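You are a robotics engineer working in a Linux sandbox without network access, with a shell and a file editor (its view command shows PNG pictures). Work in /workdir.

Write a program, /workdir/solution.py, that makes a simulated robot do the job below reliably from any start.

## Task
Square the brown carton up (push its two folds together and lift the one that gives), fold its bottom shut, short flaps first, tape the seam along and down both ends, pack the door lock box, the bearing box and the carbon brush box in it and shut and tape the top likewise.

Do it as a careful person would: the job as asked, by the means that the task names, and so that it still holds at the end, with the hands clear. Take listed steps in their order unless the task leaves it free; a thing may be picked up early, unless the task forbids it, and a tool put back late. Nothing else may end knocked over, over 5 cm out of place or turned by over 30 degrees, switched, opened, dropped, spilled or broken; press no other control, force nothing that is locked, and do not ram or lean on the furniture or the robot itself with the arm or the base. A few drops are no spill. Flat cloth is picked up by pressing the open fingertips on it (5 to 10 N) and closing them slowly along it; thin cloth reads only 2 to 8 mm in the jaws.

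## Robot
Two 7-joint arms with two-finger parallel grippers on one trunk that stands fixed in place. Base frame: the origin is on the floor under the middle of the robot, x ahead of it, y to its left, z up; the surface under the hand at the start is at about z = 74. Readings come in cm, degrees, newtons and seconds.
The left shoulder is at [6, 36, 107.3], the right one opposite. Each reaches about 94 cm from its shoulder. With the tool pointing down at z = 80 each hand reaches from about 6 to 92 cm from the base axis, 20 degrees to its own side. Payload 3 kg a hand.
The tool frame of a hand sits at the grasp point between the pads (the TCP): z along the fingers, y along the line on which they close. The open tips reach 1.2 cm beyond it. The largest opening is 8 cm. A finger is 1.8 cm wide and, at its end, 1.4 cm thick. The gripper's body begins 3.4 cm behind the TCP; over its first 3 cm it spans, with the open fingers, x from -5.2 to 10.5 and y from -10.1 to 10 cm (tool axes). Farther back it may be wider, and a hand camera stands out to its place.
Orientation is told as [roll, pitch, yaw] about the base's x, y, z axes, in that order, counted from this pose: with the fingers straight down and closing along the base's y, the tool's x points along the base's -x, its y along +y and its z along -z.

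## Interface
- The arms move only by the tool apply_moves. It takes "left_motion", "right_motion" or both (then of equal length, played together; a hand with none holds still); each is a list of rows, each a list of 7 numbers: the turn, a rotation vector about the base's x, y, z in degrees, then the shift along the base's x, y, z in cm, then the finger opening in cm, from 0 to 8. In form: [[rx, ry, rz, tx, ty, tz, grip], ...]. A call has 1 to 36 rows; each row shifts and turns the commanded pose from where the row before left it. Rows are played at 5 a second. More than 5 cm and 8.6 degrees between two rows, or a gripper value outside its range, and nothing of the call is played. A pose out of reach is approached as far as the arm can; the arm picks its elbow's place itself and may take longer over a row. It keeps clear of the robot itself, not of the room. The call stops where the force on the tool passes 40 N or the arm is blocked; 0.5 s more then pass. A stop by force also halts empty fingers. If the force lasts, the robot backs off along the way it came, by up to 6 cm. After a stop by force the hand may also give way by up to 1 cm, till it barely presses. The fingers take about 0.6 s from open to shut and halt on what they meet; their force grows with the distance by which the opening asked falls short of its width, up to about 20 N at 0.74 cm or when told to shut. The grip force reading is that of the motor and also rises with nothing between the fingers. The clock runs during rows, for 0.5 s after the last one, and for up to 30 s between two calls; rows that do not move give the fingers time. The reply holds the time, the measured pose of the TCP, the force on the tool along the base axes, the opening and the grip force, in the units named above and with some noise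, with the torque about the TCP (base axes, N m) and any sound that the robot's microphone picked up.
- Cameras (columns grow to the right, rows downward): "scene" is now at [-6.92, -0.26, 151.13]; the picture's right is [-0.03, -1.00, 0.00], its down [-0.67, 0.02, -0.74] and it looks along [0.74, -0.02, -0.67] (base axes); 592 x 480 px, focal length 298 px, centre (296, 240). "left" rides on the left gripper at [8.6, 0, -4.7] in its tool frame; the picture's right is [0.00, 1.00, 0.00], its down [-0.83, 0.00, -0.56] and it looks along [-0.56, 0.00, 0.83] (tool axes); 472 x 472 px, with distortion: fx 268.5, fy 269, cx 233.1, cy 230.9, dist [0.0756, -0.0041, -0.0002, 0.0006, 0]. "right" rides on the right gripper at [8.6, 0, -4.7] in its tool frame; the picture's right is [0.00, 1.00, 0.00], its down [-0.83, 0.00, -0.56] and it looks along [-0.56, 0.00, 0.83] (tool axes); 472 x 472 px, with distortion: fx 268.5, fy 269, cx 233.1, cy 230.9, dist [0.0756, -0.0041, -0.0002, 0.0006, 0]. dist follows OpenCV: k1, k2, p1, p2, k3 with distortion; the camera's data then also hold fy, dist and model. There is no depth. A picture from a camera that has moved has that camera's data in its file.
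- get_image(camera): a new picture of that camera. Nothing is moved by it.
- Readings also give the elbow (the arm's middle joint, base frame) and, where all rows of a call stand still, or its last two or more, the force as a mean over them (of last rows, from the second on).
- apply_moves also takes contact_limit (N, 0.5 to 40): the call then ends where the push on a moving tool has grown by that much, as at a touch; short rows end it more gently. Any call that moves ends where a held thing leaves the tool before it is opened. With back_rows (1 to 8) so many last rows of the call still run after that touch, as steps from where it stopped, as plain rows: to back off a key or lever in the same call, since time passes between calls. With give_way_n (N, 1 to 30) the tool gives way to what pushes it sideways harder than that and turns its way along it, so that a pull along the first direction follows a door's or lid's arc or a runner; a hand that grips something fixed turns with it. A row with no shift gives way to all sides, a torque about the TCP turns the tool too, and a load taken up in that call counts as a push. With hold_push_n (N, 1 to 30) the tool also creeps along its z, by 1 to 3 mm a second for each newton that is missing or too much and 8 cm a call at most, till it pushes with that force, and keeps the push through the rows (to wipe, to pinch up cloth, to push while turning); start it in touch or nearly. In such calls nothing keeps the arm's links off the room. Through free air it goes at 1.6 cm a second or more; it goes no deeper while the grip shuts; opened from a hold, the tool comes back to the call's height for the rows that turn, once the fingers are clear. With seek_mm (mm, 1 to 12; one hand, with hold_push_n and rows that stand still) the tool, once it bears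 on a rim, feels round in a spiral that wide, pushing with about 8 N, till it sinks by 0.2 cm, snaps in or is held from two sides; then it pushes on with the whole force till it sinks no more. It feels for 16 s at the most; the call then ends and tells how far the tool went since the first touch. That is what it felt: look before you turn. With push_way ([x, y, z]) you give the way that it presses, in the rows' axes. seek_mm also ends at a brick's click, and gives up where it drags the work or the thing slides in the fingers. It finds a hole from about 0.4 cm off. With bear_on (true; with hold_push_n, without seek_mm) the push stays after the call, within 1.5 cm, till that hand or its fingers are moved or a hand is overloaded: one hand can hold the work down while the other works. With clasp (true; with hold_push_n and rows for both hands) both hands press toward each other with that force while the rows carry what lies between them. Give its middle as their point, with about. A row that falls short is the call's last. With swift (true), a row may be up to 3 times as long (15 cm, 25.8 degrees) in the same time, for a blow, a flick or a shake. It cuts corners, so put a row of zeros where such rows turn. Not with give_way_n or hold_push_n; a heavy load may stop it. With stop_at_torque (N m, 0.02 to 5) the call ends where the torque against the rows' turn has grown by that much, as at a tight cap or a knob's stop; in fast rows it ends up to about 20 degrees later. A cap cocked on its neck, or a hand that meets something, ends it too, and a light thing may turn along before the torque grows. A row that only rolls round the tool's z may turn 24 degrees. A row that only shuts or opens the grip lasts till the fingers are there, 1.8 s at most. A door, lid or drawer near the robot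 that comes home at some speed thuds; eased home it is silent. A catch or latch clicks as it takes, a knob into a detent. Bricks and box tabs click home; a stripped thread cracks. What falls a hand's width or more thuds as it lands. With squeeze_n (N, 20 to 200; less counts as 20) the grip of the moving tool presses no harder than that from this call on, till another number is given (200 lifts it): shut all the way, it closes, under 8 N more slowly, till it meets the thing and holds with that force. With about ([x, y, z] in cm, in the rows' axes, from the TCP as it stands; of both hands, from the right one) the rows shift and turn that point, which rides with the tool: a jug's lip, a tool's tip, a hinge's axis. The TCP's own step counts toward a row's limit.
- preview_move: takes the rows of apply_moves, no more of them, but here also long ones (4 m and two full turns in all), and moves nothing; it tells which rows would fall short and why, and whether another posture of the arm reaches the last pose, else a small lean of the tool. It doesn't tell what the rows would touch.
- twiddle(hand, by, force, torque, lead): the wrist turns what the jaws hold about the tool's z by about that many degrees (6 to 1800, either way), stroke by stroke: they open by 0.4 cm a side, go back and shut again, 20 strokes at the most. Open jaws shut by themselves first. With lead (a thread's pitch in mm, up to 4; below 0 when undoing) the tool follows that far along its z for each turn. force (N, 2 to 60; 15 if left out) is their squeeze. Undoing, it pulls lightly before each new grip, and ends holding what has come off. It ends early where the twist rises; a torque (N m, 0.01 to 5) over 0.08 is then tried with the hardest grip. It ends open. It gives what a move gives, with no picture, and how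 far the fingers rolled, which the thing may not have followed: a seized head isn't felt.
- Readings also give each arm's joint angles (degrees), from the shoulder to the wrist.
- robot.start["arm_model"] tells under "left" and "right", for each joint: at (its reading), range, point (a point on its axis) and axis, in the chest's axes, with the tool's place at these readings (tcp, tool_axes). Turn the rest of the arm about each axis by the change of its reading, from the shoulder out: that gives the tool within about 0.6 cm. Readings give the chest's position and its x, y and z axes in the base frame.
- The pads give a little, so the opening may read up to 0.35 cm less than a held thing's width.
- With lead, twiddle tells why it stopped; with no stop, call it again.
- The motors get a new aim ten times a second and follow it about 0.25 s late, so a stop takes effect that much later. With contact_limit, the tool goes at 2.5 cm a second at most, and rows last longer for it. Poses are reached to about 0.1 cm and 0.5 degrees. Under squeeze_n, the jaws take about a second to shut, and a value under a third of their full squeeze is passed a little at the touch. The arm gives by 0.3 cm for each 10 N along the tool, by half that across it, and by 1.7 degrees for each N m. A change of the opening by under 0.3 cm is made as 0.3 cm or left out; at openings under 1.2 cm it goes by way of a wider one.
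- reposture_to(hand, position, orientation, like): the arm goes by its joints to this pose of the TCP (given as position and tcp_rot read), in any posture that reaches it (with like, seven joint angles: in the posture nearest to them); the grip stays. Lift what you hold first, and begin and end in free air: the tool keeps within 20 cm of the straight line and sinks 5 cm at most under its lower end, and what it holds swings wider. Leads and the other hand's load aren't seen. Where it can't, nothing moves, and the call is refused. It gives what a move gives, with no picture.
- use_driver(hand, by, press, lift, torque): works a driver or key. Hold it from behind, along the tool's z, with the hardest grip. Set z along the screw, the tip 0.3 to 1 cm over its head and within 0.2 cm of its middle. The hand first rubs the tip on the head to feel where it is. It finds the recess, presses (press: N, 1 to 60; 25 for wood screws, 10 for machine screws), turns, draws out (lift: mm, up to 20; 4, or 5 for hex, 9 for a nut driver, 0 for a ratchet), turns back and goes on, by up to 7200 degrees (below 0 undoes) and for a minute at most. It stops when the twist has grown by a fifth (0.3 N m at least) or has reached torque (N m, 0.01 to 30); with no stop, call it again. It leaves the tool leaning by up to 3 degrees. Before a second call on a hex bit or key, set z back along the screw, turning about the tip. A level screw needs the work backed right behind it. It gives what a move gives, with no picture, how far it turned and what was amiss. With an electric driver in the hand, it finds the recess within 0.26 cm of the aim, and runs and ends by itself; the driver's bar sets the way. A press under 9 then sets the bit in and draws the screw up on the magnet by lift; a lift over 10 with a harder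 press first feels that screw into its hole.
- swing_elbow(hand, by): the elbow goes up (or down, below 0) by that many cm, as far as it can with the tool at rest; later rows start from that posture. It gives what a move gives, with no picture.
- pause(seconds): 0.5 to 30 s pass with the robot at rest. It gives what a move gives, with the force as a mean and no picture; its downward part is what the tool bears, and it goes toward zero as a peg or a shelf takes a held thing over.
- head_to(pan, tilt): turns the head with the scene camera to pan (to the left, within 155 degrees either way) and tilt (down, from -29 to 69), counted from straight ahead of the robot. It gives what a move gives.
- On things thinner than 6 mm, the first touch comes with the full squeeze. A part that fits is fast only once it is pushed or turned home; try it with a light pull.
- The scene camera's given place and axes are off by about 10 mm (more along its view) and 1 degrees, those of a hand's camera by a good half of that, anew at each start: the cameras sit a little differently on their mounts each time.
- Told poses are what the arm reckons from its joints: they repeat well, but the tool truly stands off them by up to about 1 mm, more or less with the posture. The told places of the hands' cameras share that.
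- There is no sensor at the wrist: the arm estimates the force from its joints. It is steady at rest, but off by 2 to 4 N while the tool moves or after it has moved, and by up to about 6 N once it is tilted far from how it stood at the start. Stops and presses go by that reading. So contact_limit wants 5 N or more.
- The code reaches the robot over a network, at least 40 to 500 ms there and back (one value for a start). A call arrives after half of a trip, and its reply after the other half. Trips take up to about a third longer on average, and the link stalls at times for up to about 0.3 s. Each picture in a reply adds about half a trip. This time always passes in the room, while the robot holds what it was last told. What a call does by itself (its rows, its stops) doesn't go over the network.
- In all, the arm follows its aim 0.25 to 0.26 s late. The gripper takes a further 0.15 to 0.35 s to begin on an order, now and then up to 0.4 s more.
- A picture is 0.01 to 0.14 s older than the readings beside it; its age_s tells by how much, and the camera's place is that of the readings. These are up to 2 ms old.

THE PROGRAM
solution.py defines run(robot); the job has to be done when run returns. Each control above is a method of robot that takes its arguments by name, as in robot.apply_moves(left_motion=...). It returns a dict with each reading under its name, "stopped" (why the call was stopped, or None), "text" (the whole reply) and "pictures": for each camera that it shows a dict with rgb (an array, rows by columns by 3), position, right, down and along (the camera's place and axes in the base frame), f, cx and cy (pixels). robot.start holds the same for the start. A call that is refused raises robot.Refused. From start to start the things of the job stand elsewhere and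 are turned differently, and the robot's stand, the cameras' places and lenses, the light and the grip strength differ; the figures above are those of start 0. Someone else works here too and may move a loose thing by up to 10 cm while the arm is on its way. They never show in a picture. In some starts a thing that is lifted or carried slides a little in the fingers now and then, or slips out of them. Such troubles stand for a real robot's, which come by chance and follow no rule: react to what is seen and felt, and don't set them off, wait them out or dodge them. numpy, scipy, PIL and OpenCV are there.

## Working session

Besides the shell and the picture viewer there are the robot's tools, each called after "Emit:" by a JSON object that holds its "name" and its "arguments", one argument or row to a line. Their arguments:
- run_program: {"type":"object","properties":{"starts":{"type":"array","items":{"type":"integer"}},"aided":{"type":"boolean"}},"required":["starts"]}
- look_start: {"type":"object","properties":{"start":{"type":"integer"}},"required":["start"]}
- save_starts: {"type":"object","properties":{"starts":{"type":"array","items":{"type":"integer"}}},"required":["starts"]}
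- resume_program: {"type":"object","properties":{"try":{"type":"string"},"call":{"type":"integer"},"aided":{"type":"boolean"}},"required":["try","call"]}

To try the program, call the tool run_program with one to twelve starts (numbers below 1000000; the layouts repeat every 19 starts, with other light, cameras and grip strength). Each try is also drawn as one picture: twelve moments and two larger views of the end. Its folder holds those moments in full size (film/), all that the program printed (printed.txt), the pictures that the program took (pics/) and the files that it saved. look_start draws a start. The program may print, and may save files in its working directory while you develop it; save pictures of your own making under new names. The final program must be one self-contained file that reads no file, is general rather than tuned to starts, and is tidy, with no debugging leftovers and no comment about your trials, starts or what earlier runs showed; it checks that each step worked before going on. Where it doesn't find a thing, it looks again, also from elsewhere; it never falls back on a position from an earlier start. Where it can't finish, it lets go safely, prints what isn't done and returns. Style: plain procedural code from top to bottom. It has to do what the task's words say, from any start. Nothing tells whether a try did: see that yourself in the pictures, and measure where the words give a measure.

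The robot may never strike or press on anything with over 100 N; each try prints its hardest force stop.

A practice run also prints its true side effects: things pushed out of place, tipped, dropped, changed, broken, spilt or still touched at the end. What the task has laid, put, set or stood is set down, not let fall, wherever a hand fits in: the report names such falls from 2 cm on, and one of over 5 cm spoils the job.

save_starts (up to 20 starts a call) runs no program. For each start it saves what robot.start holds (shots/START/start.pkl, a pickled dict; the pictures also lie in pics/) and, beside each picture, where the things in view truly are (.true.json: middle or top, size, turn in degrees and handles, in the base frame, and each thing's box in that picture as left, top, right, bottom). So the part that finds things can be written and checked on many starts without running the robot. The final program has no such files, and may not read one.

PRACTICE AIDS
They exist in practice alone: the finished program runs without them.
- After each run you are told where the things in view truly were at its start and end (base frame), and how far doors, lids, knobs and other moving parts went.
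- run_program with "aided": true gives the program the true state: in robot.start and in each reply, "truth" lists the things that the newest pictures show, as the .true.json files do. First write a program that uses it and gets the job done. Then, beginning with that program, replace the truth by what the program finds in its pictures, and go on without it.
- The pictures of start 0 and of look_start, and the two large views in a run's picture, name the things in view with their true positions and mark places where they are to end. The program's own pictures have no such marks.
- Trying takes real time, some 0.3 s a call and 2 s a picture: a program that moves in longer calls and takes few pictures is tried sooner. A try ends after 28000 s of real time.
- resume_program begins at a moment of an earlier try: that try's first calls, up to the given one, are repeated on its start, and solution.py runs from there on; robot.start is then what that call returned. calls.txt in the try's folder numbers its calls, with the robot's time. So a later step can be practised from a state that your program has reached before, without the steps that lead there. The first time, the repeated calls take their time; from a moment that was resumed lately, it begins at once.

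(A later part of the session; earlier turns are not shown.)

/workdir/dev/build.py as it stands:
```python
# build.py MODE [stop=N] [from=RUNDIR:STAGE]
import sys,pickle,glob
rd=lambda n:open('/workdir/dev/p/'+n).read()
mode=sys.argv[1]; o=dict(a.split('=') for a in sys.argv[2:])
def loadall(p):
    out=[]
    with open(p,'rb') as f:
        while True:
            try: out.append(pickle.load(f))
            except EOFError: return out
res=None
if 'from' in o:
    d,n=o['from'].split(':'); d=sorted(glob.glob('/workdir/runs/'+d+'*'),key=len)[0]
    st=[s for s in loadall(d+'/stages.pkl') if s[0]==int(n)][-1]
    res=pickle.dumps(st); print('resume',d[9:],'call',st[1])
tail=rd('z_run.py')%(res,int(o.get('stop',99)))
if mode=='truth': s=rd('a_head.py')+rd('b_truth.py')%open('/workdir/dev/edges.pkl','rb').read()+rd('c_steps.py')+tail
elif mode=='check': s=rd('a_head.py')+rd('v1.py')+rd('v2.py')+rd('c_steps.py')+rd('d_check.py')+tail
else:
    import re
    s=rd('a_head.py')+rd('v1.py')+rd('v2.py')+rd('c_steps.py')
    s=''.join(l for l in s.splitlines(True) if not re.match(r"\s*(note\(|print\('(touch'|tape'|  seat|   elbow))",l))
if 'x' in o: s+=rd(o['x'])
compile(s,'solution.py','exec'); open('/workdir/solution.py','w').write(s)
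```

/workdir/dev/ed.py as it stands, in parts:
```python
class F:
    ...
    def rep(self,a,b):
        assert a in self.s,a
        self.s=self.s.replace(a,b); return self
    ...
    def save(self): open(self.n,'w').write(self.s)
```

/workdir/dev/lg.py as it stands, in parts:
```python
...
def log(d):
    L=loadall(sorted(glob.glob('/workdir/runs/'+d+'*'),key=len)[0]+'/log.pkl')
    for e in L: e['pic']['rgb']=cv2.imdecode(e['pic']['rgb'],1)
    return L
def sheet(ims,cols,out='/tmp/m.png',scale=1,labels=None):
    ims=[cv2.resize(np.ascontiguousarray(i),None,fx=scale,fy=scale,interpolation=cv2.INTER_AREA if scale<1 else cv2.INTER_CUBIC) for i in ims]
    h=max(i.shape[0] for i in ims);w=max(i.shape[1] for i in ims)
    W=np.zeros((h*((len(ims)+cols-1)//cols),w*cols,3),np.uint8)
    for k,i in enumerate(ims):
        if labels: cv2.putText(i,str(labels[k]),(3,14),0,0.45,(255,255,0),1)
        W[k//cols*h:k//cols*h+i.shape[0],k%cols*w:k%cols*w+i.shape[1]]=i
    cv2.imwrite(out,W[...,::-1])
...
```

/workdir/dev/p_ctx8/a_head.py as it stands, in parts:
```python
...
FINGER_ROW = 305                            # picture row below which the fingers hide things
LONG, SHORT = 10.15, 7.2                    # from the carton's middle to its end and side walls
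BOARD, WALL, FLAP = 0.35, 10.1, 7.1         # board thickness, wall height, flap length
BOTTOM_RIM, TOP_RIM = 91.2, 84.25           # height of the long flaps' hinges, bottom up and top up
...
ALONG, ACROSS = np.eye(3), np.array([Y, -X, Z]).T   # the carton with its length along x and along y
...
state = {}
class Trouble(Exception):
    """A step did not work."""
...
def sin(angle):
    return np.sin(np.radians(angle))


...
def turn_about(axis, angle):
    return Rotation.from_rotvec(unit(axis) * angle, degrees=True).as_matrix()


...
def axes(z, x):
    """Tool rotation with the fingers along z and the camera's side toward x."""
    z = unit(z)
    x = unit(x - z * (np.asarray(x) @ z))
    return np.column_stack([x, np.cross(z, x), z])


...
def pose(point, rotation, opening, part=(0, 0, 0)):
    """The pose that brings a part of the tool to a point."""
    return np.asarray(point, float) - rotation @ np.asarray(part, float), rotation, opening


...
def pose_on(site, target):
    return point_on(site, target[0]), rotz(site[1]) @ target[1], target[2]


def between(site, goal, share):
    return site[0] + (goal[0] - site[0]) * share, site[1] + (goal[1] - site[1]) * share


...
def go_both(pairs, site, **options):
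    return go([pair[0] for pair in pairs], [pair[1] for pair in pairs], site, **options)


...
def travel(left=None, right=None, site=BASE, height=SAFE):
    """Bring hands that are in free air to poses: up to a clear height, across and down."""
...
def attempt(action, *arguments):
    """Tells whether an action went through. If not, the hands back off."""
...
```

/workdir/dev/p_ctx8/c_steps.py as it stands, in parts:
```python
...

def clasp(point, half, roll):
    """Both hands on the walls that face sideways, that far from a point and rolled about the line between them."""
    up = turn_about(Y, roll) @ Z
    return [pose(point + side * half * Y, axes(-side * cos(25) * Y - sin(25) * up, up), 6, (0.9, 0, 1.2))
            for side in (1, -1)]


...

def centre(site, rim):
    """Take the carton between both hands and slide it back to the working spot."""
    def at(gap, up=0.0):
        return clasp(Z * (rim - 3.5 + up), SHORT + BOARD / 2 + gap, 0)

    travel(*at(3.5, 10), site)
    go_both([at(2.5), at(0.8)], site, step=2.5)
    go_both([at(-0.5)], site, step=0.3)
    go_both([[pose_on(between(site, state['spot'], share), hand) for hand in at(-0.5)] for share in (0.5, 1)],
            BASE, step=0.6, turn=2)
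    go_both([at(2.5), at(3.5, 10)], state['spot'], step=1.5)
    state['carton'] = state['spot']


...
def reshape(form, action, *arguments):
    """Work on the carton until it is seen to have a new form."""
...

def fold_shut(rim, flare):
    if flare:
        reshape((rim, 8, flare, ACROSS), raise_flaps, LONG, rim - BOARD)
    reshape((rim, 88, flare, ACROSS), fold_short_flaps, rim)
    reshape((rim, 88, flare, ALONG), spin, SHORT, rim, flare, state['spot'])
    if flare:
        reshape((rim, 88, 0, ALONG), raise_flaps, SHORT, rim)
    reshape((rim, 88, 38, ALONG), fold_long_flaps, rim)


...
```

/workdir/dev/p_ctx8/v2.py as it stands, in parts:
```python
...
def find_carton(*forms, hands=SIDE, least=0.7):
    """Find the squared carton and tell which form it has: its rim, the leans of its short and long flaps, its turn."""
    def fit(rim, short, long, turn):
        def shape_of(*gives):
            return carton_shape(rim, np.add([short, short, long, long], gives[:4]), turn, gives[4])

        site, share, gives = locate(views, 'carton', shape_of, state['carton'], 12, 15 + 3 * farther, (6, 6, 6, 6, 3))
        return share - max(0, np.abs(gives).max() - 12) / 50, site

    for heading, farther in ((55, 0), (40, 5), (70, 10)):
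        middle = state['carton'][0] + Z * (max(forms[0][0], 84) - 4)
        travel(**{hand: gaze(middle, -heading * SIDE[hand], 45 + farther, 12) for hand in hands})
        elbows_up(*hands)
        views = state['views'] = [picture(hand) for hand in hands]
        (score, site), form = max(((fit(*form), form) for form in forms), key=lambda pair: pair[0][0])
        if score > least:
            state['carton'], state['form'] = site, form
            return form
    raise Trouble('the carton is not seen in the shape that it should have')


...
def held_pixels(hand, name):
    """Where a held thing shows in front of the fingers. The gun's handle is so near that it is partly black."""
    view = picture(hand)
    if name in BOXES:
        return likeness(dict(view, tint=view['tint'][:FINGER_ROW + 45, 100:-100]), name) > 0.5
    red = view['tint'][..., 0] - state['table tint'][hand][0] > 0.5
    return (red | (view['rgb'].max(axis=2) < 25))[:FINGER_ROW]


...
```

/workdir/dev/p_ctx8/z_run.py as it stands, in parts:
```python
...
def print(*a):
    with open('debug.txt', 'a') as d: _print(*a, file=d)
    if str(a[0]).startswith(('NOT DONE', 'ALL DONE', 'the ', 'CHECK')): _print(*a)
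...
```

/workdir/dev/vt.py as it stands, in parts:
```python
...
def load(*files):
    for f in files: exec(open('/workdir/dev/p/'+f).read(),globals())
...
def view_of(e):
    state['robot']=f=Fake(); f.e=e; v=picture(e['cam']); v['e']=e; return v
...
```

```bash
cd /workdir/dev && cat > t19.py <<'E'
import vt,glob,pickle; from vt import *
vt.load('a_head.py','v1.py','v2.py'); globals().update(vars(vt))
out=[]
for d in sorted(glob.glob('../runs/0[5-9]*')):
    try: L=log(d)
    except Exception: continue
    prev=None
    for e in L:
        if 'held_pixels' in e['tag'] and e['cam']=='right' and e['state'].get('table tint'):
            state.update(e['state']); v=view_of(e)
            red=(v['tint'][:305,:,0]-state['table tint']['right'][0]).astype(np.float16); rgb=v['rgb'][:305]
            cur=(red,rgb)
            if 'has_slid' in e['tag'] and prev is not None: out.append((d[8:],e['tag'].split()[-1],prev,cur))
            prev=cur
pickle.dump(out,open('/tmp/slid.pkl','wb')); print(len(out))
E
python t19.py && cat > t20.py <<'E'
import pickle,numpy as np,cv2
from lg import sheet
O=pickle.load(open('/tmp/slid.pkl','rb'))
def m(c,t): return (c[0]>t)|(c[1].max(axis=2)<25)
R=[]
for d,tag,a,b in O:
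    A,B=m(a,.5),m(b,.5); old=(A&B).sum()/(A|B).sum()
    r=[old]
    for lo in (0.15,0.25):
        a2,b2=m(a,lo),m(b,lo); r.append(1-((A&~b2)|(B&~a2)).sum()/(A|B).sum())
    r.append((A&B)[:150].sum()/(A|B)[:150].sum())
    R.append(r)
R=np.array(R); o=np.argsort(R[:,0])
for i in o[:26]: print(O[i][0],O[i][1],R[i].round(3))
print(np.percentile(R[o[26:]],[0,1,5,50],axis=0).round(3))
g=lambda im:cv2.resize(np.clip(255*(im/255.)**0.6,0,255).astype(np.uint8),(189,122))
sheet([np.vstack([g(O[i][2][1]),g(O[i][3][1])]) for i in o[:24]],8,labels=['%s %.2f'%(O[i][0].replace('start',''),R[i,0]) for i in o[:24]])
E
python t20.py
```

```text
230
058_start106 lift [0.364 0.403 0.397 0.421]
093_start160 tape_seam [0.816 0.895 0.884 0.859]
073_start126 tape_seam [0.847 0.898 0.884 0.866]
093_start160 tape_seam [0.858 0.999 0.998 0.995]
093_start160 tape_seam [0.861 0.998 0.997 0.992]
093_start160 tape_seam [0.864 0.995 0.993 0.986]
093_start160 tape_seam [0.881 0.999 0.997 0.988]
079_start145 tape_seam [0.91  0.922 0.917 0.995]
093_start160 tape_seam [0.913 0.991 0.987 0.978]
093_start169 lift [0.918 0.927 0.924 0.99 ]
093_start169 lift [0.931 0.939 0.937 0.998]
073_start135 tape_seam [0.94  0.981 0.977 0.983]
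073_start135 tape_seam [0.941 0.993 0.986 0.988]
079_start146 tape_seam [0.942 0.947 0.946 0.994]
073_start126 tape_seam [0.948 0.994 0.984 0.956]
073_start126 tape_seam [0.957 0.995 0.986 0.959]
093_start167 tape_seam [0.958 0.967 0.966 0.999]
079_start148 tape_seam [0.958 0.995 0.994 0.994]
073_start125 tape_seam [0.959 0.989 0.982 0.961]
073_start125 tape_seam [0.962 0.992 0.986 0.965]
074_start138 tape_seam [0.968 0.988 0.984 0.996]
079_start150 tape_seam [0.972 0.995 0.993 0.992]
073_start129 lift [0.973 0.997 0.995 0.977]
073_start129 tape_seam [0.973 0.996 0.995 0.977]
073_start125 lift [0.974 0.998 0.995 0.98 ]
073_start125 lift [0.974 0.992 0.992 0.98 ]
[[0.975 0.982 0.98  0.977]
 [0.976 0.983 0.981 0.979]
 [0.982 0.989 0.987 0.987]
 [0.996 0.998 0.998 0.997]]
```

View /tmp/m.png

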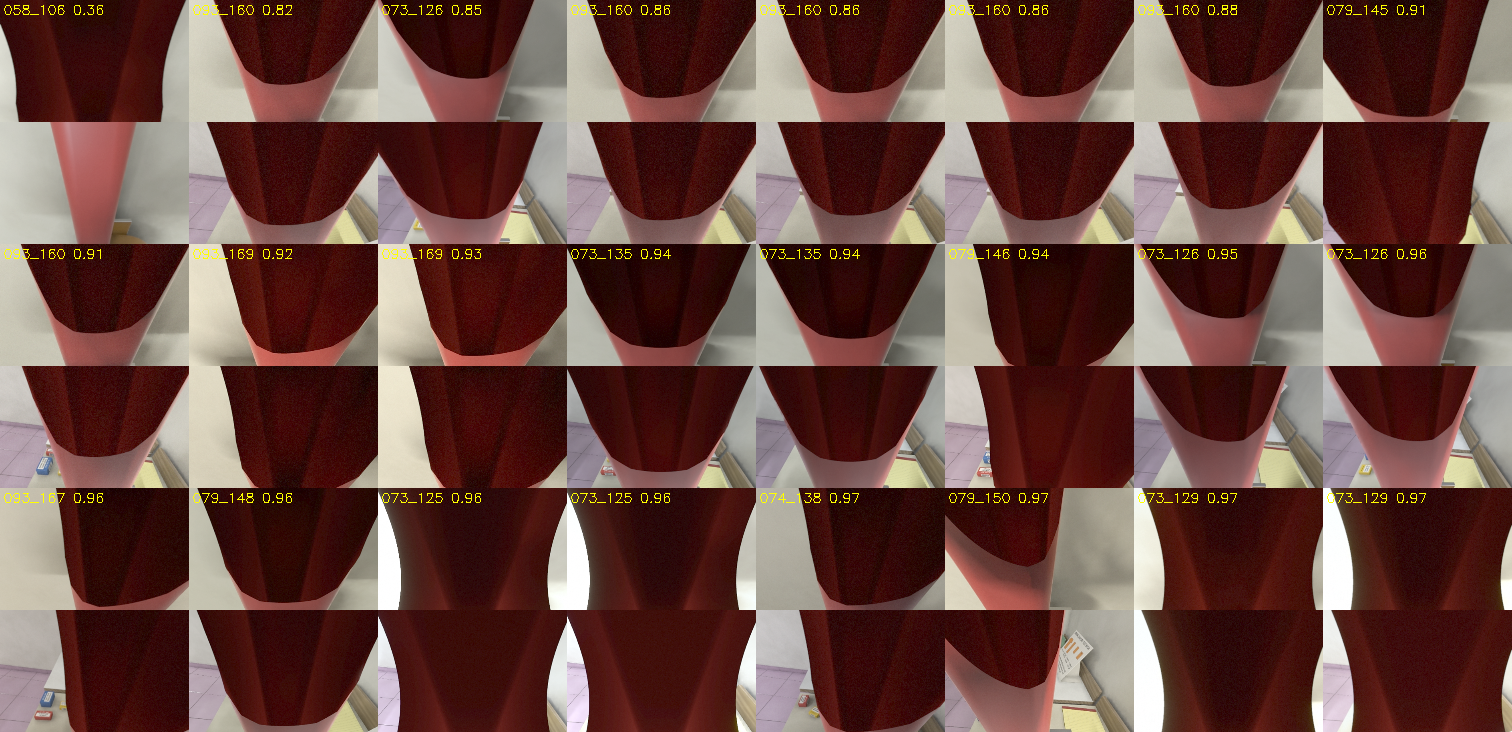

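```bash
cd /workdir/dev && python - <<'E'
from ed import F
F('v2.py').rep('''    """Where a held thing shows in front of the fingers. The gun's handle is so near that it is partly black."""''',
'''    """Where a held thing shows in front of the fingers. Of the gun's handle, the near part counts: it is dark, free of glare."""'''
).rep("    return (red | (view['rgb'].max(axis=2) < 25))[:FINGER_ROW]","    return (red | (view['rgb'].max(axis=2) < 25))[:FINGER_ROW // 2]"
).rep("        return share - max(0, np.abs(gives).max() - 12) / 50, site\n","        return share - max(0, np.abs(gives).max() - 12) / 50, site, gives[4]\n"
).rep("        (score, site), form = max(","        (score, site, skew), form = max("
).rep("            state['carton'], state['form'] = site, form\n","            state.update(carton=site, form=form, skew=skew)\n").save()
F('c_steps.py').rep('''def clasp(point, half, roll):
    """Both hands on the walls that face sideways, that far from a point and rolled about the line between them."""
    up = turn_about(Y, roll) @ Z
    return [pose(point + side * half * Y, axes(''','''def clasp(point, half, roll, shear=0.0):
    """Both hands on the walls that face sideways, that far from a point and rolled about the line between them."""
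    up = turn_about(Y, roll) @ Z
    return [pose(point + side * half * (Y + sin(shear) * X), axes(''').rep('''def centre(site, rim):
    """Take the carton between both hands and slide it back to the working spot."""
    def at(gap, up=0.0):
        return clasp(Z * (rim - 3.5 + up), SHORT + BOARD / 2 + gap, 0)

    travel(*at(3.5, 10), site)
    go_both([at(2.5), at(0.8)], site, step=2.5)
    go_both([at(-0.5)], site, step=0.3)
    go_both([[pose_on(between(site, state['spot'], share), hand) for hand in at(-0.5)] for share in (0.5, 1)],
            BASE, step=0.6, turn=2)
    go_both([at(2.5), at(3.5, 10)], state['spot'], step=1.5)
''','''def centre(site, rim, half=SHORT, shear=0.0):
    """Take the carton between both hands and slide it back to the working spot, shearing it by an angle on the way."""
    def at(share, gap, up=0.0):
        hands = clasp(Z * (rim - 3.5 + up), half + BOARD / 2 + gap, 0, share * shear)
        return [pose_on(between(site, state['spot'], share), hand) for hand in hands]

    travel(*at(0, 3.5, 10))
    go_both([at(0, 2.5), at(0, 0.8)], BASE, step=2.5)
    go_both([at(0, -0.5)], BASE, step=0.3)
    go_both([at(0.5, -0.5), at(1, -0.5), at(1, 0.8)], BASE, step=0.5, turn=2)
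    go_both([at(1, 2.5), at(1, 3.5, 10)], BASE, step=1.5)
''').rep('''def fold_shut(rim, flare):
    if flare:
        reshape((rim, 8, flare, ACROSS), raise_flaps, LONG, rim - BOARD)
    reshape((rim, 88, flare, ACROSS), fold_short_flaps, rim)
''','''def shut_short_flaps(rim, flare):
    """They catch on the long walls if the carton has crept out of square, as it may until its bottom is taped."""
    for tries in range(4):
        if rim == BOTTOM_RIM and (tries or state['skew'] < -1.5):
            reshape(state['form'], centre, rim, LONG, 4 - state['skew'])
        went_down = attempt(fold_short_flaps, state['carton'], rim)
        folded = (rim, 88, flare, ACROSS)
        if find_carton(folded, state['form']) is folded and went_down:
            return
    raise Trouble('the short flaps do not go down')


def fold_shut(rim, flare):
    if flare:
        reshape((rim, 8, flare, ACROSS), raise_flaps, LONG, rim - BOARD)
    shut_short_flaps(rim, flare)
''').save()
E
awk 'length>130{print FILENAME": "FNR": "length}' p/a_head.py p/v1.py p/v2.py p/c_steps.py
cat > p/x10.py <<'E'

_fold = fold_shut
def probe(rim, flare):
    state['skew'] = 0
    _fold(rim, flare)
STEPS = tuple((n, probe if f is fold_shut else f, a) for n, f, a in STEPS)
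E
python build.py check x=x10.py from=093_start150:4 stop=6
```

```text
p/a_head.py: 233: 140
resume runs/093_start150 call 99
```

Emit:
{"name": "resume_program", "arguments": {
  "try": "runs/093_start150",
  "call": 99,
  "aided": true
}}

```text
start 150: the program ran to its end; ended at 376 s after 69 calls; force stops 0; side effects: none; picture: runs/095_start150/film.png
truly, at the start (base frame, cm): brown carton middle [75.6, -16.2, 74.2], turned -123.0 degrees; door lock box middle [68.1, 13.5, 76.0], turned -76.0 degrees; brown carton inside top [71.8, -13.8, 81.3], turned -123.0 degrees; bearing box middle [65.8, 1.3, 75.0], turned -97.0 degrees; carbon brush box middle [87.4, 9.0, 75.3], turned 104.0 degrees; brown carton right bottom flap middle [59.4, -25.9, 74.4], turned to -0.0 degrees (shut 90.0, open 0.0); brown carton right wall middle [66.2, -30.4, 74.4], turned to 2.0 degrees (shut 90.0, open 0.0); brown carton back bottom flap middle [60.7, -23.2, 75.1], turned to 0.0 degrees (shut 90.0, open 0.0); brown carton back wall middle [67.9, -27.9, 75.1], turned to 178.0 degrees (shut 90.0, open 0.0); brown carton right top flap middle [73.2, -34.9, 74.4], turned to -0.0 degrees (shut 90.0, open 0.0); brown carton back top flap middle [75.1, -32.6, 75.1], turned to 0.0 degrees (shut 90.0, open 0.0); brown carton front bottom flap middle [68.4, -11.5, 74.2], turned to 0.0 degrees (shut 90.0, open 0.0); brown carton left bottom flap middle [70.3, -9.2, 74.8], turned to 0.0 degrees (shut 90.0, open 0.0); brown carton left wall middle [77.2, -13.7, 74.8], turned to 2.0 degrees (shut 90.0, open 0.0); red tape gun middle [84.7, -47.7, 76.9], turned 36.0 degrees; brown carton front top flap middle [82.8, -20.9, 74.2], turned to 0.0 degrees (shut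 90.0, open 0.0)
truly, at the end (base frame, cm): brown carton middle [69.4, -12.9, 86.1], turned 1.0 degrees; door lock box middle [61.0, 27.9, 76.0], turned -90.0 degrees; brown carton inside top [69.4, -5.7, 90.6], turned 1.0 degrees; bearing box middle [71.0, 26.0, 75.0], turned -90.0 degrees; carbon brush box middle [72.2, 35.0, 75.3], turned -180.0 degrees; brown carton front bottom flap middle [69.4, -9.3, 91.2], turned to 90.3 degrees (shut 90.0, open 0.0); brown carton back bottom flap middle [69.9, -2.1, 91.2], turned to 90.3 degrees (shut 90.0, open 0.0); brown carton left bottom flap middle [63.1, -5.9, 90.8], turned to 90.0 degrees (shut 90.0, open 0.0); brown carton back wall middle [69.9, 1.5, 86.1], turned to 92.7 degrees (shut 90.0, open 0.0); brown carton right bottom flap middle [76.3, -5.5, 90.8], turned to 90.0 degrees (shut 90.0, open 0.0); brown carton left wall middle [59.5, -5.8, 86.1], turned to 87.3 degrees (shut 90.0, open 0.0); brown carton right wall middle [79.9, -5.6, 86.1], turned to 87.3 degrees (shut 90.0, open 0.0); brown carton front top flap middle [69.4, -12.9, 77.5], turned to 0.5 degrees (shut 90.0, open 0.0)
truly, parts that move: brown carton right bottom flap turns from 90 (shut) to 0 (open) degrees: -0 at the start, -0 to 167 on the way, 90 at the end; brown carton right wall turns from 90 (shut) to 0 (open) degrees: 2 at the start, 2 to 87.4 on the way, 87.3 at the end; brown carton back bottom flap turns from 90 (shut) to 0 (open) degrees: 0 at the start, -1.3 to 90.4 on the way, 90.3 at the end; brown carton back wall turns from 90 (shut) to 0 (open) degrees: 178 at the start, 92.4 to 178 on the way, 92.7 at the end; brown carton right top flap turns from 90 (shut) to 0 (open) degrees: -0 at the start, -0 to -0 on the way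, -0 at the end; brown carton back top flap turns from 90 (shut) to 0 (open) degrees: 0 at the start, 0 to 1.9 on the way, 1.6 at the end; brown carton front bottom flap turns from 90 (shut) to 0 (open) degrees: 0 at the start, -1.3 to 90.3 on the way, 90.3 at the end; brown carton left bottom flap turns from 90 (shut) to 0 (open) degrees: 0 at the start, 0 to 167.2 on the way, 90 at the end
```

```bash
cd /workdir/runs && grep -v "^      c" $(ls -d 095*)/debug.txt | grep -v fit_gun | cut -c1-170 | head -24
```

```text
# 4 fold the bottom shut call 99 t 218.1
short in t227 | l [69.4, 7.4, 88.5] F[0, -4, 4] w7.99 q[30, 38, -7, 92, 6, 50, 18] | r [68.4, -19.0, 88.5] F[-1, 4, 3] w7.99 q[13, 30, 3, 105, -1, 45, 18] 
  see fit carton [68.9 -5.8] -2.5 share 0.97 [ 0  0 -1 -1 -3] moved [ 0.1 -0. ] ERR [0.01 0.1 ] -2.5 babof=-1 baw=93 fbof=-1 lbof=92 ltf=0 lw=87 rbof=93 rtf=-0 rw=87
  see fit carton [68.9 -5.7] -3.0 share 0.84 [ 9  1 -2 -1 -3] moved [0.1 0. ] ERR [0.01 0.16] -3.0 babof=-1 baw=93 fbof=-1 lbof=92 ltf=0 lw=87 rbof=93 rtf=-0 rw=87
  see fit carton [69.4 -6. ] -0.6 share 0.95 [ 0  0  0 -1  2] moved [0.4 0. ] ERR [0.05 0.17] -0.6 babof=-1 baw=93 fbof=0 ftf=1 lbof=87 lw=87 rbof=87 rw=87
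  see fit carton [67. -3.] -1.3 share 0.38 [0 0 5 1 5] moved [-2.  3.] ERR [-2.3  3.1] -1.3 babof=-1 baw=93 fbof=0 ftf=1 lbof=87 lw=87 rbof=87 rw=87
long in t265 | l [69.5, 1.7, 90.6] F[-1, -3, 10] w7.99 q[17, 37, 8, 95, 44, 43, -10] | r [69.5, -13.7, 90.4] F[2, 2, 7] w7.99 q[-10, 34, 26, 105, 32, 40, -12] 
  see fit carton [69.4 -5.8] -0.6 share 0.98 [0 0 3 2 2] moved [0.  0.2] ERR [-0.01  0.15] 0.4 babof=39 batf=1 baw=92 fbof=41 ftf=0 lbof=88 lw=88 rbof=88
  see fit carton [69.4 -5.8] -0.5 share 0.83 [ 0  0 41  0  2] moved [0.  0.2] ERR [-0.01  0.16] 0.5 babof=39 batf=1 baw=92 fbof=41 ftf=0 lbof=88 lw=88 rbof=88
# 5 tape the bottom call 121 t 271.5
  see fit carton [69.4 -5.9] -0.6 share 0.72 [ 0  0 -1 -2  3] moved [ 0.  -0.1] ERR [-0.    0.07] -0.6 babof=90 batf=1 baw=92 fbof=90 ftf=1 lbof=90 ltf=0 lw=88 rbof=90
  see still_at tape gun [ 82.5 -51.5] 36.3 share 0.84 [] moved [-0.2 -0.4] ERR [-0.36 -0.35] 0.3 
  seat tape gun 0.623 0.995
  seat tape gun 0.621 0.994
far wall t312 | l [62.9, -5.9, 92.8] F[-3, 1, 19] w6.88 q[42, 29, -6, 107, -64, 22, 94] | r [82.0, -5.0, 106.2] F[6, 0, -6] w2.22 q[-10, 55, 36, 64, 56, 61, 67] rip
touch 1.1434670290027213
third t325 | l [62.9, -5.9, 92.8] F[-2, 0, 20] w6.96 q[42, 29, -7, 107, -64, 22, 94] | r [68.0, -5.0, 110.1] F[1, 2, 5] w2.18 q[-28, 27, 49, 107, 78, 53, 31] rip, rip, ri
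beside t332 | l [68.5, 0.1, 92.8] F[-4, -3, 19] w7.99 q[5, 37, 22, 97, 52, 42, -109] | r [68.0, -5.0, 110.1] F[1, 1, 6] w2.18 q[-28, 27, 48, 107, 78, 53, 31] 
corner t343 | l [68.5, 0.1, 92.8] F[-2, -3, 18] w7.99 q[5, 37, 22, 97, 52, 42, -109] | r [41.5, -4.6, 99.8] F[1, 1, -1] w2.18 q[-35, -11, 60, 158, 124, 77, -40] rip, rip,
in t344 | l [68.7, 0.1, 92.8] F[2, -3, 18] w7.96 q[5, 37, 22, 97, 52, 42, -109] | r [41.7, -4.6, 97.4] F[-7, 1, -3] w2.18 q[-38, 0, 61, 157, 122, 73, -56] rip
near wall t346 | l [68.8, 0.2, 92.8] F[2, -2, 18] w7.96 q[5, 37, 22, 97, 52, 42, -109] | r [42.0, -4.7, 94.5] F[-10, 2, 0] w2.18 q[-37, 12, 58, 154, 119, 68, -64] rip
cut t351 | l [68.8, 0.2, 92.8] F[3, -2, 17] w7.96 q[5, 37, 22, 97, 52, 42, -109] | r [49.4, -4.8, 102.7] F[-4, 1, -3] w2.18 q[-38, -1, 58, 144, 109, 66, -5] snap
  see fit carton [69.7 -5.6] 0.7 share 0.97 [  0   0 -10  -8   3] moved [0.2 0.2] ERR [0.   0.06] -0.3 babof=90 baw=93 fbof=90 ftf=0 lbof=90 lw=87 rbof=90 rw=87
  see fit carton [69.6 -5.6] 0.7 share 0.91 [0 0 5 2 3] moved [0.2 0.2] ERR [-0.    0.06] -0.3 babof=90 baw=93 fbof=90 ftf=0 lbof=90 lw=87 rbof=90 rw=87
```

```bash
cd /workdir/dev && cat > p/x10.py <<'E'

_fold = fold_shut
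def probe(rim, flare):
    reshape(state['form'], centre, rim, LONG, -3)
    state['skew'] = 0
    _fold(rim, flare)
    state['spot'] = (state['spot'][0] + [2, 6, 0], 0.0)
    reshape(state['form'], centre, rim)
STEPS = tuple((n, probe if f is fold_shut else f, a) for n, f, a in STEPS)
E
python build.py check x=x10.py from=093_start150:4 stop=5
```

```text
resume runs/093_start150 call 99
```

Emit:
{"name": "resume_program", "arguments": {
  "try": "runs/093_start150",
  "call": 99,
  "aided": true
}}

```text
start 150: the program ran to its end; ended at 352 s after 54 calls; force stops 1, the hardest at 46 N; side effects: none; picture: runs/096_start150/film.png
truly, at the start (base frame, cm): brown carton middle [75.6, -16.2, 74.2], turned -123.0 degrees; door lock box middle [68.1, 13.5, 76.0], turned -76.0 degrees; brown carton inside top [71.8, -13.8, 81.3], turned -123.0 degrees; bearing box middle [65.8, 1.3, 75.0], turned -97.0 degrees; carbon brush box middle [87.4, 9.0, 75.3], turned 104.0 degrees; brown carton right bottom flap middle [59.4, -25.9, 74.4], turned to -0.0 degrees (shut 90.0, open 0.0); brown carton right wall middle [66.2, -30.4, 74.4], turned to 2.0 degrees (shut 90.0, open 0.0); brown carton back bottom flap middle [60.7, -23.2, 75.1], turned to 0.0 degrees (shut 90.0, open 0.0); brown carton back wall middle [67.9, -27.9, 75.1], turned to 178.0 degrees (shut 90.0, open 0.0); brown carton right top flap middle [73.2, -34.9, 74.4], turned to -0.0 degrees (shut 90.0, open 0.0); brown carton back top flap middle [75.1, -32.6, 75.1], turned to 0.0 degrees (shut 90.0, open 0.0); brown carton front bottom flap middle [68.4, -11.5, 74.2], turned to 0.0 degrees (shut 90.0, open 0.0); brown carton left bottom flap middle [70.3, -9.2, 74.8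], turned to 0.0 degrees (shut 90.0, open 0.0); brown carton left wall middle [77.2, -13.7, 74.8], turned to 2.0 degrees (shut 90.0, open 0.0); red tape gun middle [84.7, -47.7, 76.9], turned 36.0 degrees; brown carton front top flap middle [82.8, -20.9, 74.2], turned to 0.0 degrees (shut 90.0, open 0.0)
truly, at the end (base frame, cm): brown carton middle [70.8, -7.2, 86.1], turned 0.0 degrees; door lock box middle [61.0, 27.9, 76.0], turned -90.0 degrees; brown carton inside top [70.8, 0.0, 90.6], turned 0.0 degrees; bearing box middle [71.0, 26.0, 75.0], turned -90.0 degrees; carbon brush box middle [72.2, 35.0, 75.3], turned -180.0 degrees; brown carton front bottom flap middle [70.8, -5.0, 94.0], turned to 39.2 degrees (shut 90.0, open 0.0); brown carton back bottom flap middle [71.2, 4.9, 94.0], turned to 38.4 degrees (shut 90.0, open 0.0); brown carton left bottom flap middle [64.4, -0.1, 91.0], turned to 87.4 degrees (shut 90.0, open 0.0); brown carton back wall middle [71.2, 7.1, 86.1], turned to 91.7 degrees (shut 90.0, open 0.0); brown carton right bottom flap middle [77.6, 0.0, 91.0], turned to 87.4 degrees (shut 90.0, open 0.0); brown carton left wall middle [60.8, 0.0, 86.1], turned to 88.3 degrees (shut 90.0, open 0.0); brown carton right wall middle [81.2, -0.1, 86.1], turned to 88.3 degrees (shut 90.0, open 0.0); brown carton front top flap middle [70.8, -7.2, 77.5], turned to -0.5 degrees (shut 90.0, open 0.0)
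truly, parts that move: brown carton right bottom flap turns from 90 (shut) to 0 (open) degrees: -0 at the start, -0 to 164.3 on the way, 87.4 at the end; brown carton right wall turns from 90 (shut) to 0 (open) degrees: 2 at the start, 2 to 90.2 on the way, 88.3 at the end; brown carton back bottom flap turns from 90 (shut) to 0 (open) degrees: 0 at the start, -6.5 to 80.2 on the way, 38.4 at the end; brown carton back wall turns from 90 (shut) to 0 (open) degrees: 178 at the start, 89.8 to 178 on the way, 91.7 at the end; brown carton right top flap turns from 90 (shut) to 0 (open) degrees: -0 at the start, -0 to -0 on the way, -0 at the end; brown carton back top flap turns from 90 (shut) to 0 (open) degrees: 0 at the start, 0 to 2.6 on the way, 1.5 at the end; brown carton front bottom flap turns from 90 (shut) to 0 (open) degrees: 0 at the start, -6 to 81.3 on the way, 39.2 at the end; brown carton left bottom flap turns from 90 (shut) to 0 (open) degrees: 0 at the start, 0 to 166.7 on the way, 87.4 at the end
```

```bash
cd /workdir/runs && grep -v "^      c" $(ls -d 096*)/debug.txt | grep -v fit_gun | cut -c1-170 | head -24
```

```text
# 4 fold the bottom shut call 99 t 218.1
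  see fit carton [69.  -5.9] -0.4 share 0.88 [ 3 -1  0  0 -7] moved [0.  0.1] ERR [0.02 0.15] -7.4 babof=0 baw=97 fbof=0 lbof=0 ltf=0 lw=83 rbof=-0 rtf=-0 rw=83
  see fit carton [69.  -5.9] -0.4 share 0.88 [ 3 -1  0  0 -7] moved [0.  0.1] ERR [0.02 0.15] -7.4 babof=0 baw=97 fbof=0 lbof=0 ltf=0 lw=83 rbof=-0 rtf=-0 rw=83
stopped in row 18 (right hand): the force on the tool passed its limit at 46 N (the readings are from after the stop); the commanded pose is now the measured one
  see fit carton [69.6 -4.8] -0.5 share 0.81 [ 0  0 -5 -6 -7] moved [0.6 1. ] ERR [-0.11  0.16] -6.5 babof=-6 baw=96 fbof=-5 lbof=33 ltf=0 lw=84 rbof=35 rtf=-0 rw=84
  see fit carton [69.6 -4.8] -0.6 share 0.81 [ 6  3 -4 -6 -7] moved [0.6 1. ] ERR [-0.11  0.17] -6.6 babof=-6 baw=96 fbof=-5 lbof=33 ltf=0 lw=84 rbof=35 rtf=-0 rw=84
  see fit carton [69.1 -5.9] -4.0 share 0.81 [ 6 -1 -6 -6 -1] moved [0.1 0.1] ERR [-0.   0.2] -1.0 babof=-6 baw=90 fbof=-5 lbof=33 ltf=0 lw=90 rbof=35 rtf=-0 rw=90
  see fit carton [69.1 -5.9] -4.0 share 0.81 [ 6 -1 -6 -6 -1] moved [0.1 0.1] ERR [-0.   0.2] -1.0 babof=-6 baw=90 fbof=-5 lbof=33 ltf=0 lw=90 rbof=35 rtf=-0 rw=90
short in t285 | l [70.1, 7.3, 88.5] F[-1, -4, 4] w7.99 q[34, 39, -12, 90, 11, 51, 14] | r [68.3, -19.0, 88.5] F[-1, 3, 2] w7.99 q[18, 30, -3, 106, 2, 45, 18] 
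  see fit carton [69.1 -5.8] -5.4 share 0.96 [ 0  0 -5 -5 -2] moved [0. 0.] ERR [-0.01  0.11] -2.4 babof=-6 baw=92 fbof=-5 lbof=87 ltf=0 lw=88 rbof=86 rtf=-0 rw=88
  see fit carton [69.1 -5.7] -6.0 share 0.84 [11 -1 -7 -5 -3] moved [0.  0.1] ERR [-0.02  0.2 ] -3.0 babof=-6 baw=92 fbof=-5 lbof=87 ltf=0 lw=88 rbof=86 rtf=-0 rw=88
  see fit carton [69.4 -6. ] -0.2 share 0.95 [ 0  0 -5 -4  2] moved [ 0.4 -0. ] ERR [0.01 0.16] -0.2 babof=-6 baw=93 fbof=-2 ftf=1 lbof=87 ltf=0 lw=87 rbof=86 rw=87
  see fit carton [67.  -3.1] -0.7 share 0.41 [0 0 5 3 5] moved [-2.   2.9] ERR [-2.36  3.07] -0.7 babof=-6 baw=93 fbof=-2 ftf=1 lbof=87 ltf=0 lw=87 rbof=86 rw=87
long in t323 | l [69.6, 1.6, 90.6] F[1, -3, 10] w7.99 q[23, 37, 0, 94, 50, 44, -12] | r [69.6, -13.8, 90.6] F[3, 2, 8] w7.99 q[-4, 33, 20, 104, 37, 43, -15] 
  see fit carton [69.5 -5.9] -1.0 share 0.98 [0 0 3 1 2] moved [0.1 0.1] ERR [0.02 0.17] -0.0 babof=39 baw=92 fbof=40 ftf=1 lbof=88 lw=88 rbof=88
  see fit carton [69.5 -5.9] -1.0 share 0.90 [ 0  0 41 36  2] moved [0.1 0.1] ERR [0.02 0.19] -0.0 babof=39 baw=92 fbof=40 ftf=1 lbof=88 lw=88 rbof=88
  see fit carton [71. -0.] -0.0 share 0.97 [0 0 1 2 2] moved [-0. -0.] ERR [-0.01  0.04] -0.0 babof=38 baw=92 fbof=39 ftf=-0 lbof=87 lw=88 rbof=87
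  see fit carton [71. -0.] -0.0 share 0.97 [0 0 1 2 2] moved [-0. -0.] ERR [-0.01  0.04] -0.0 babof=38 baw=92 fbof=39 ftf=-0 lbof=87 lw=88 rbof=87
```

```bash
cd /workdir/dev && python build.py check && cp -r p/* p_ctx8/
```

```text
(no output)
```

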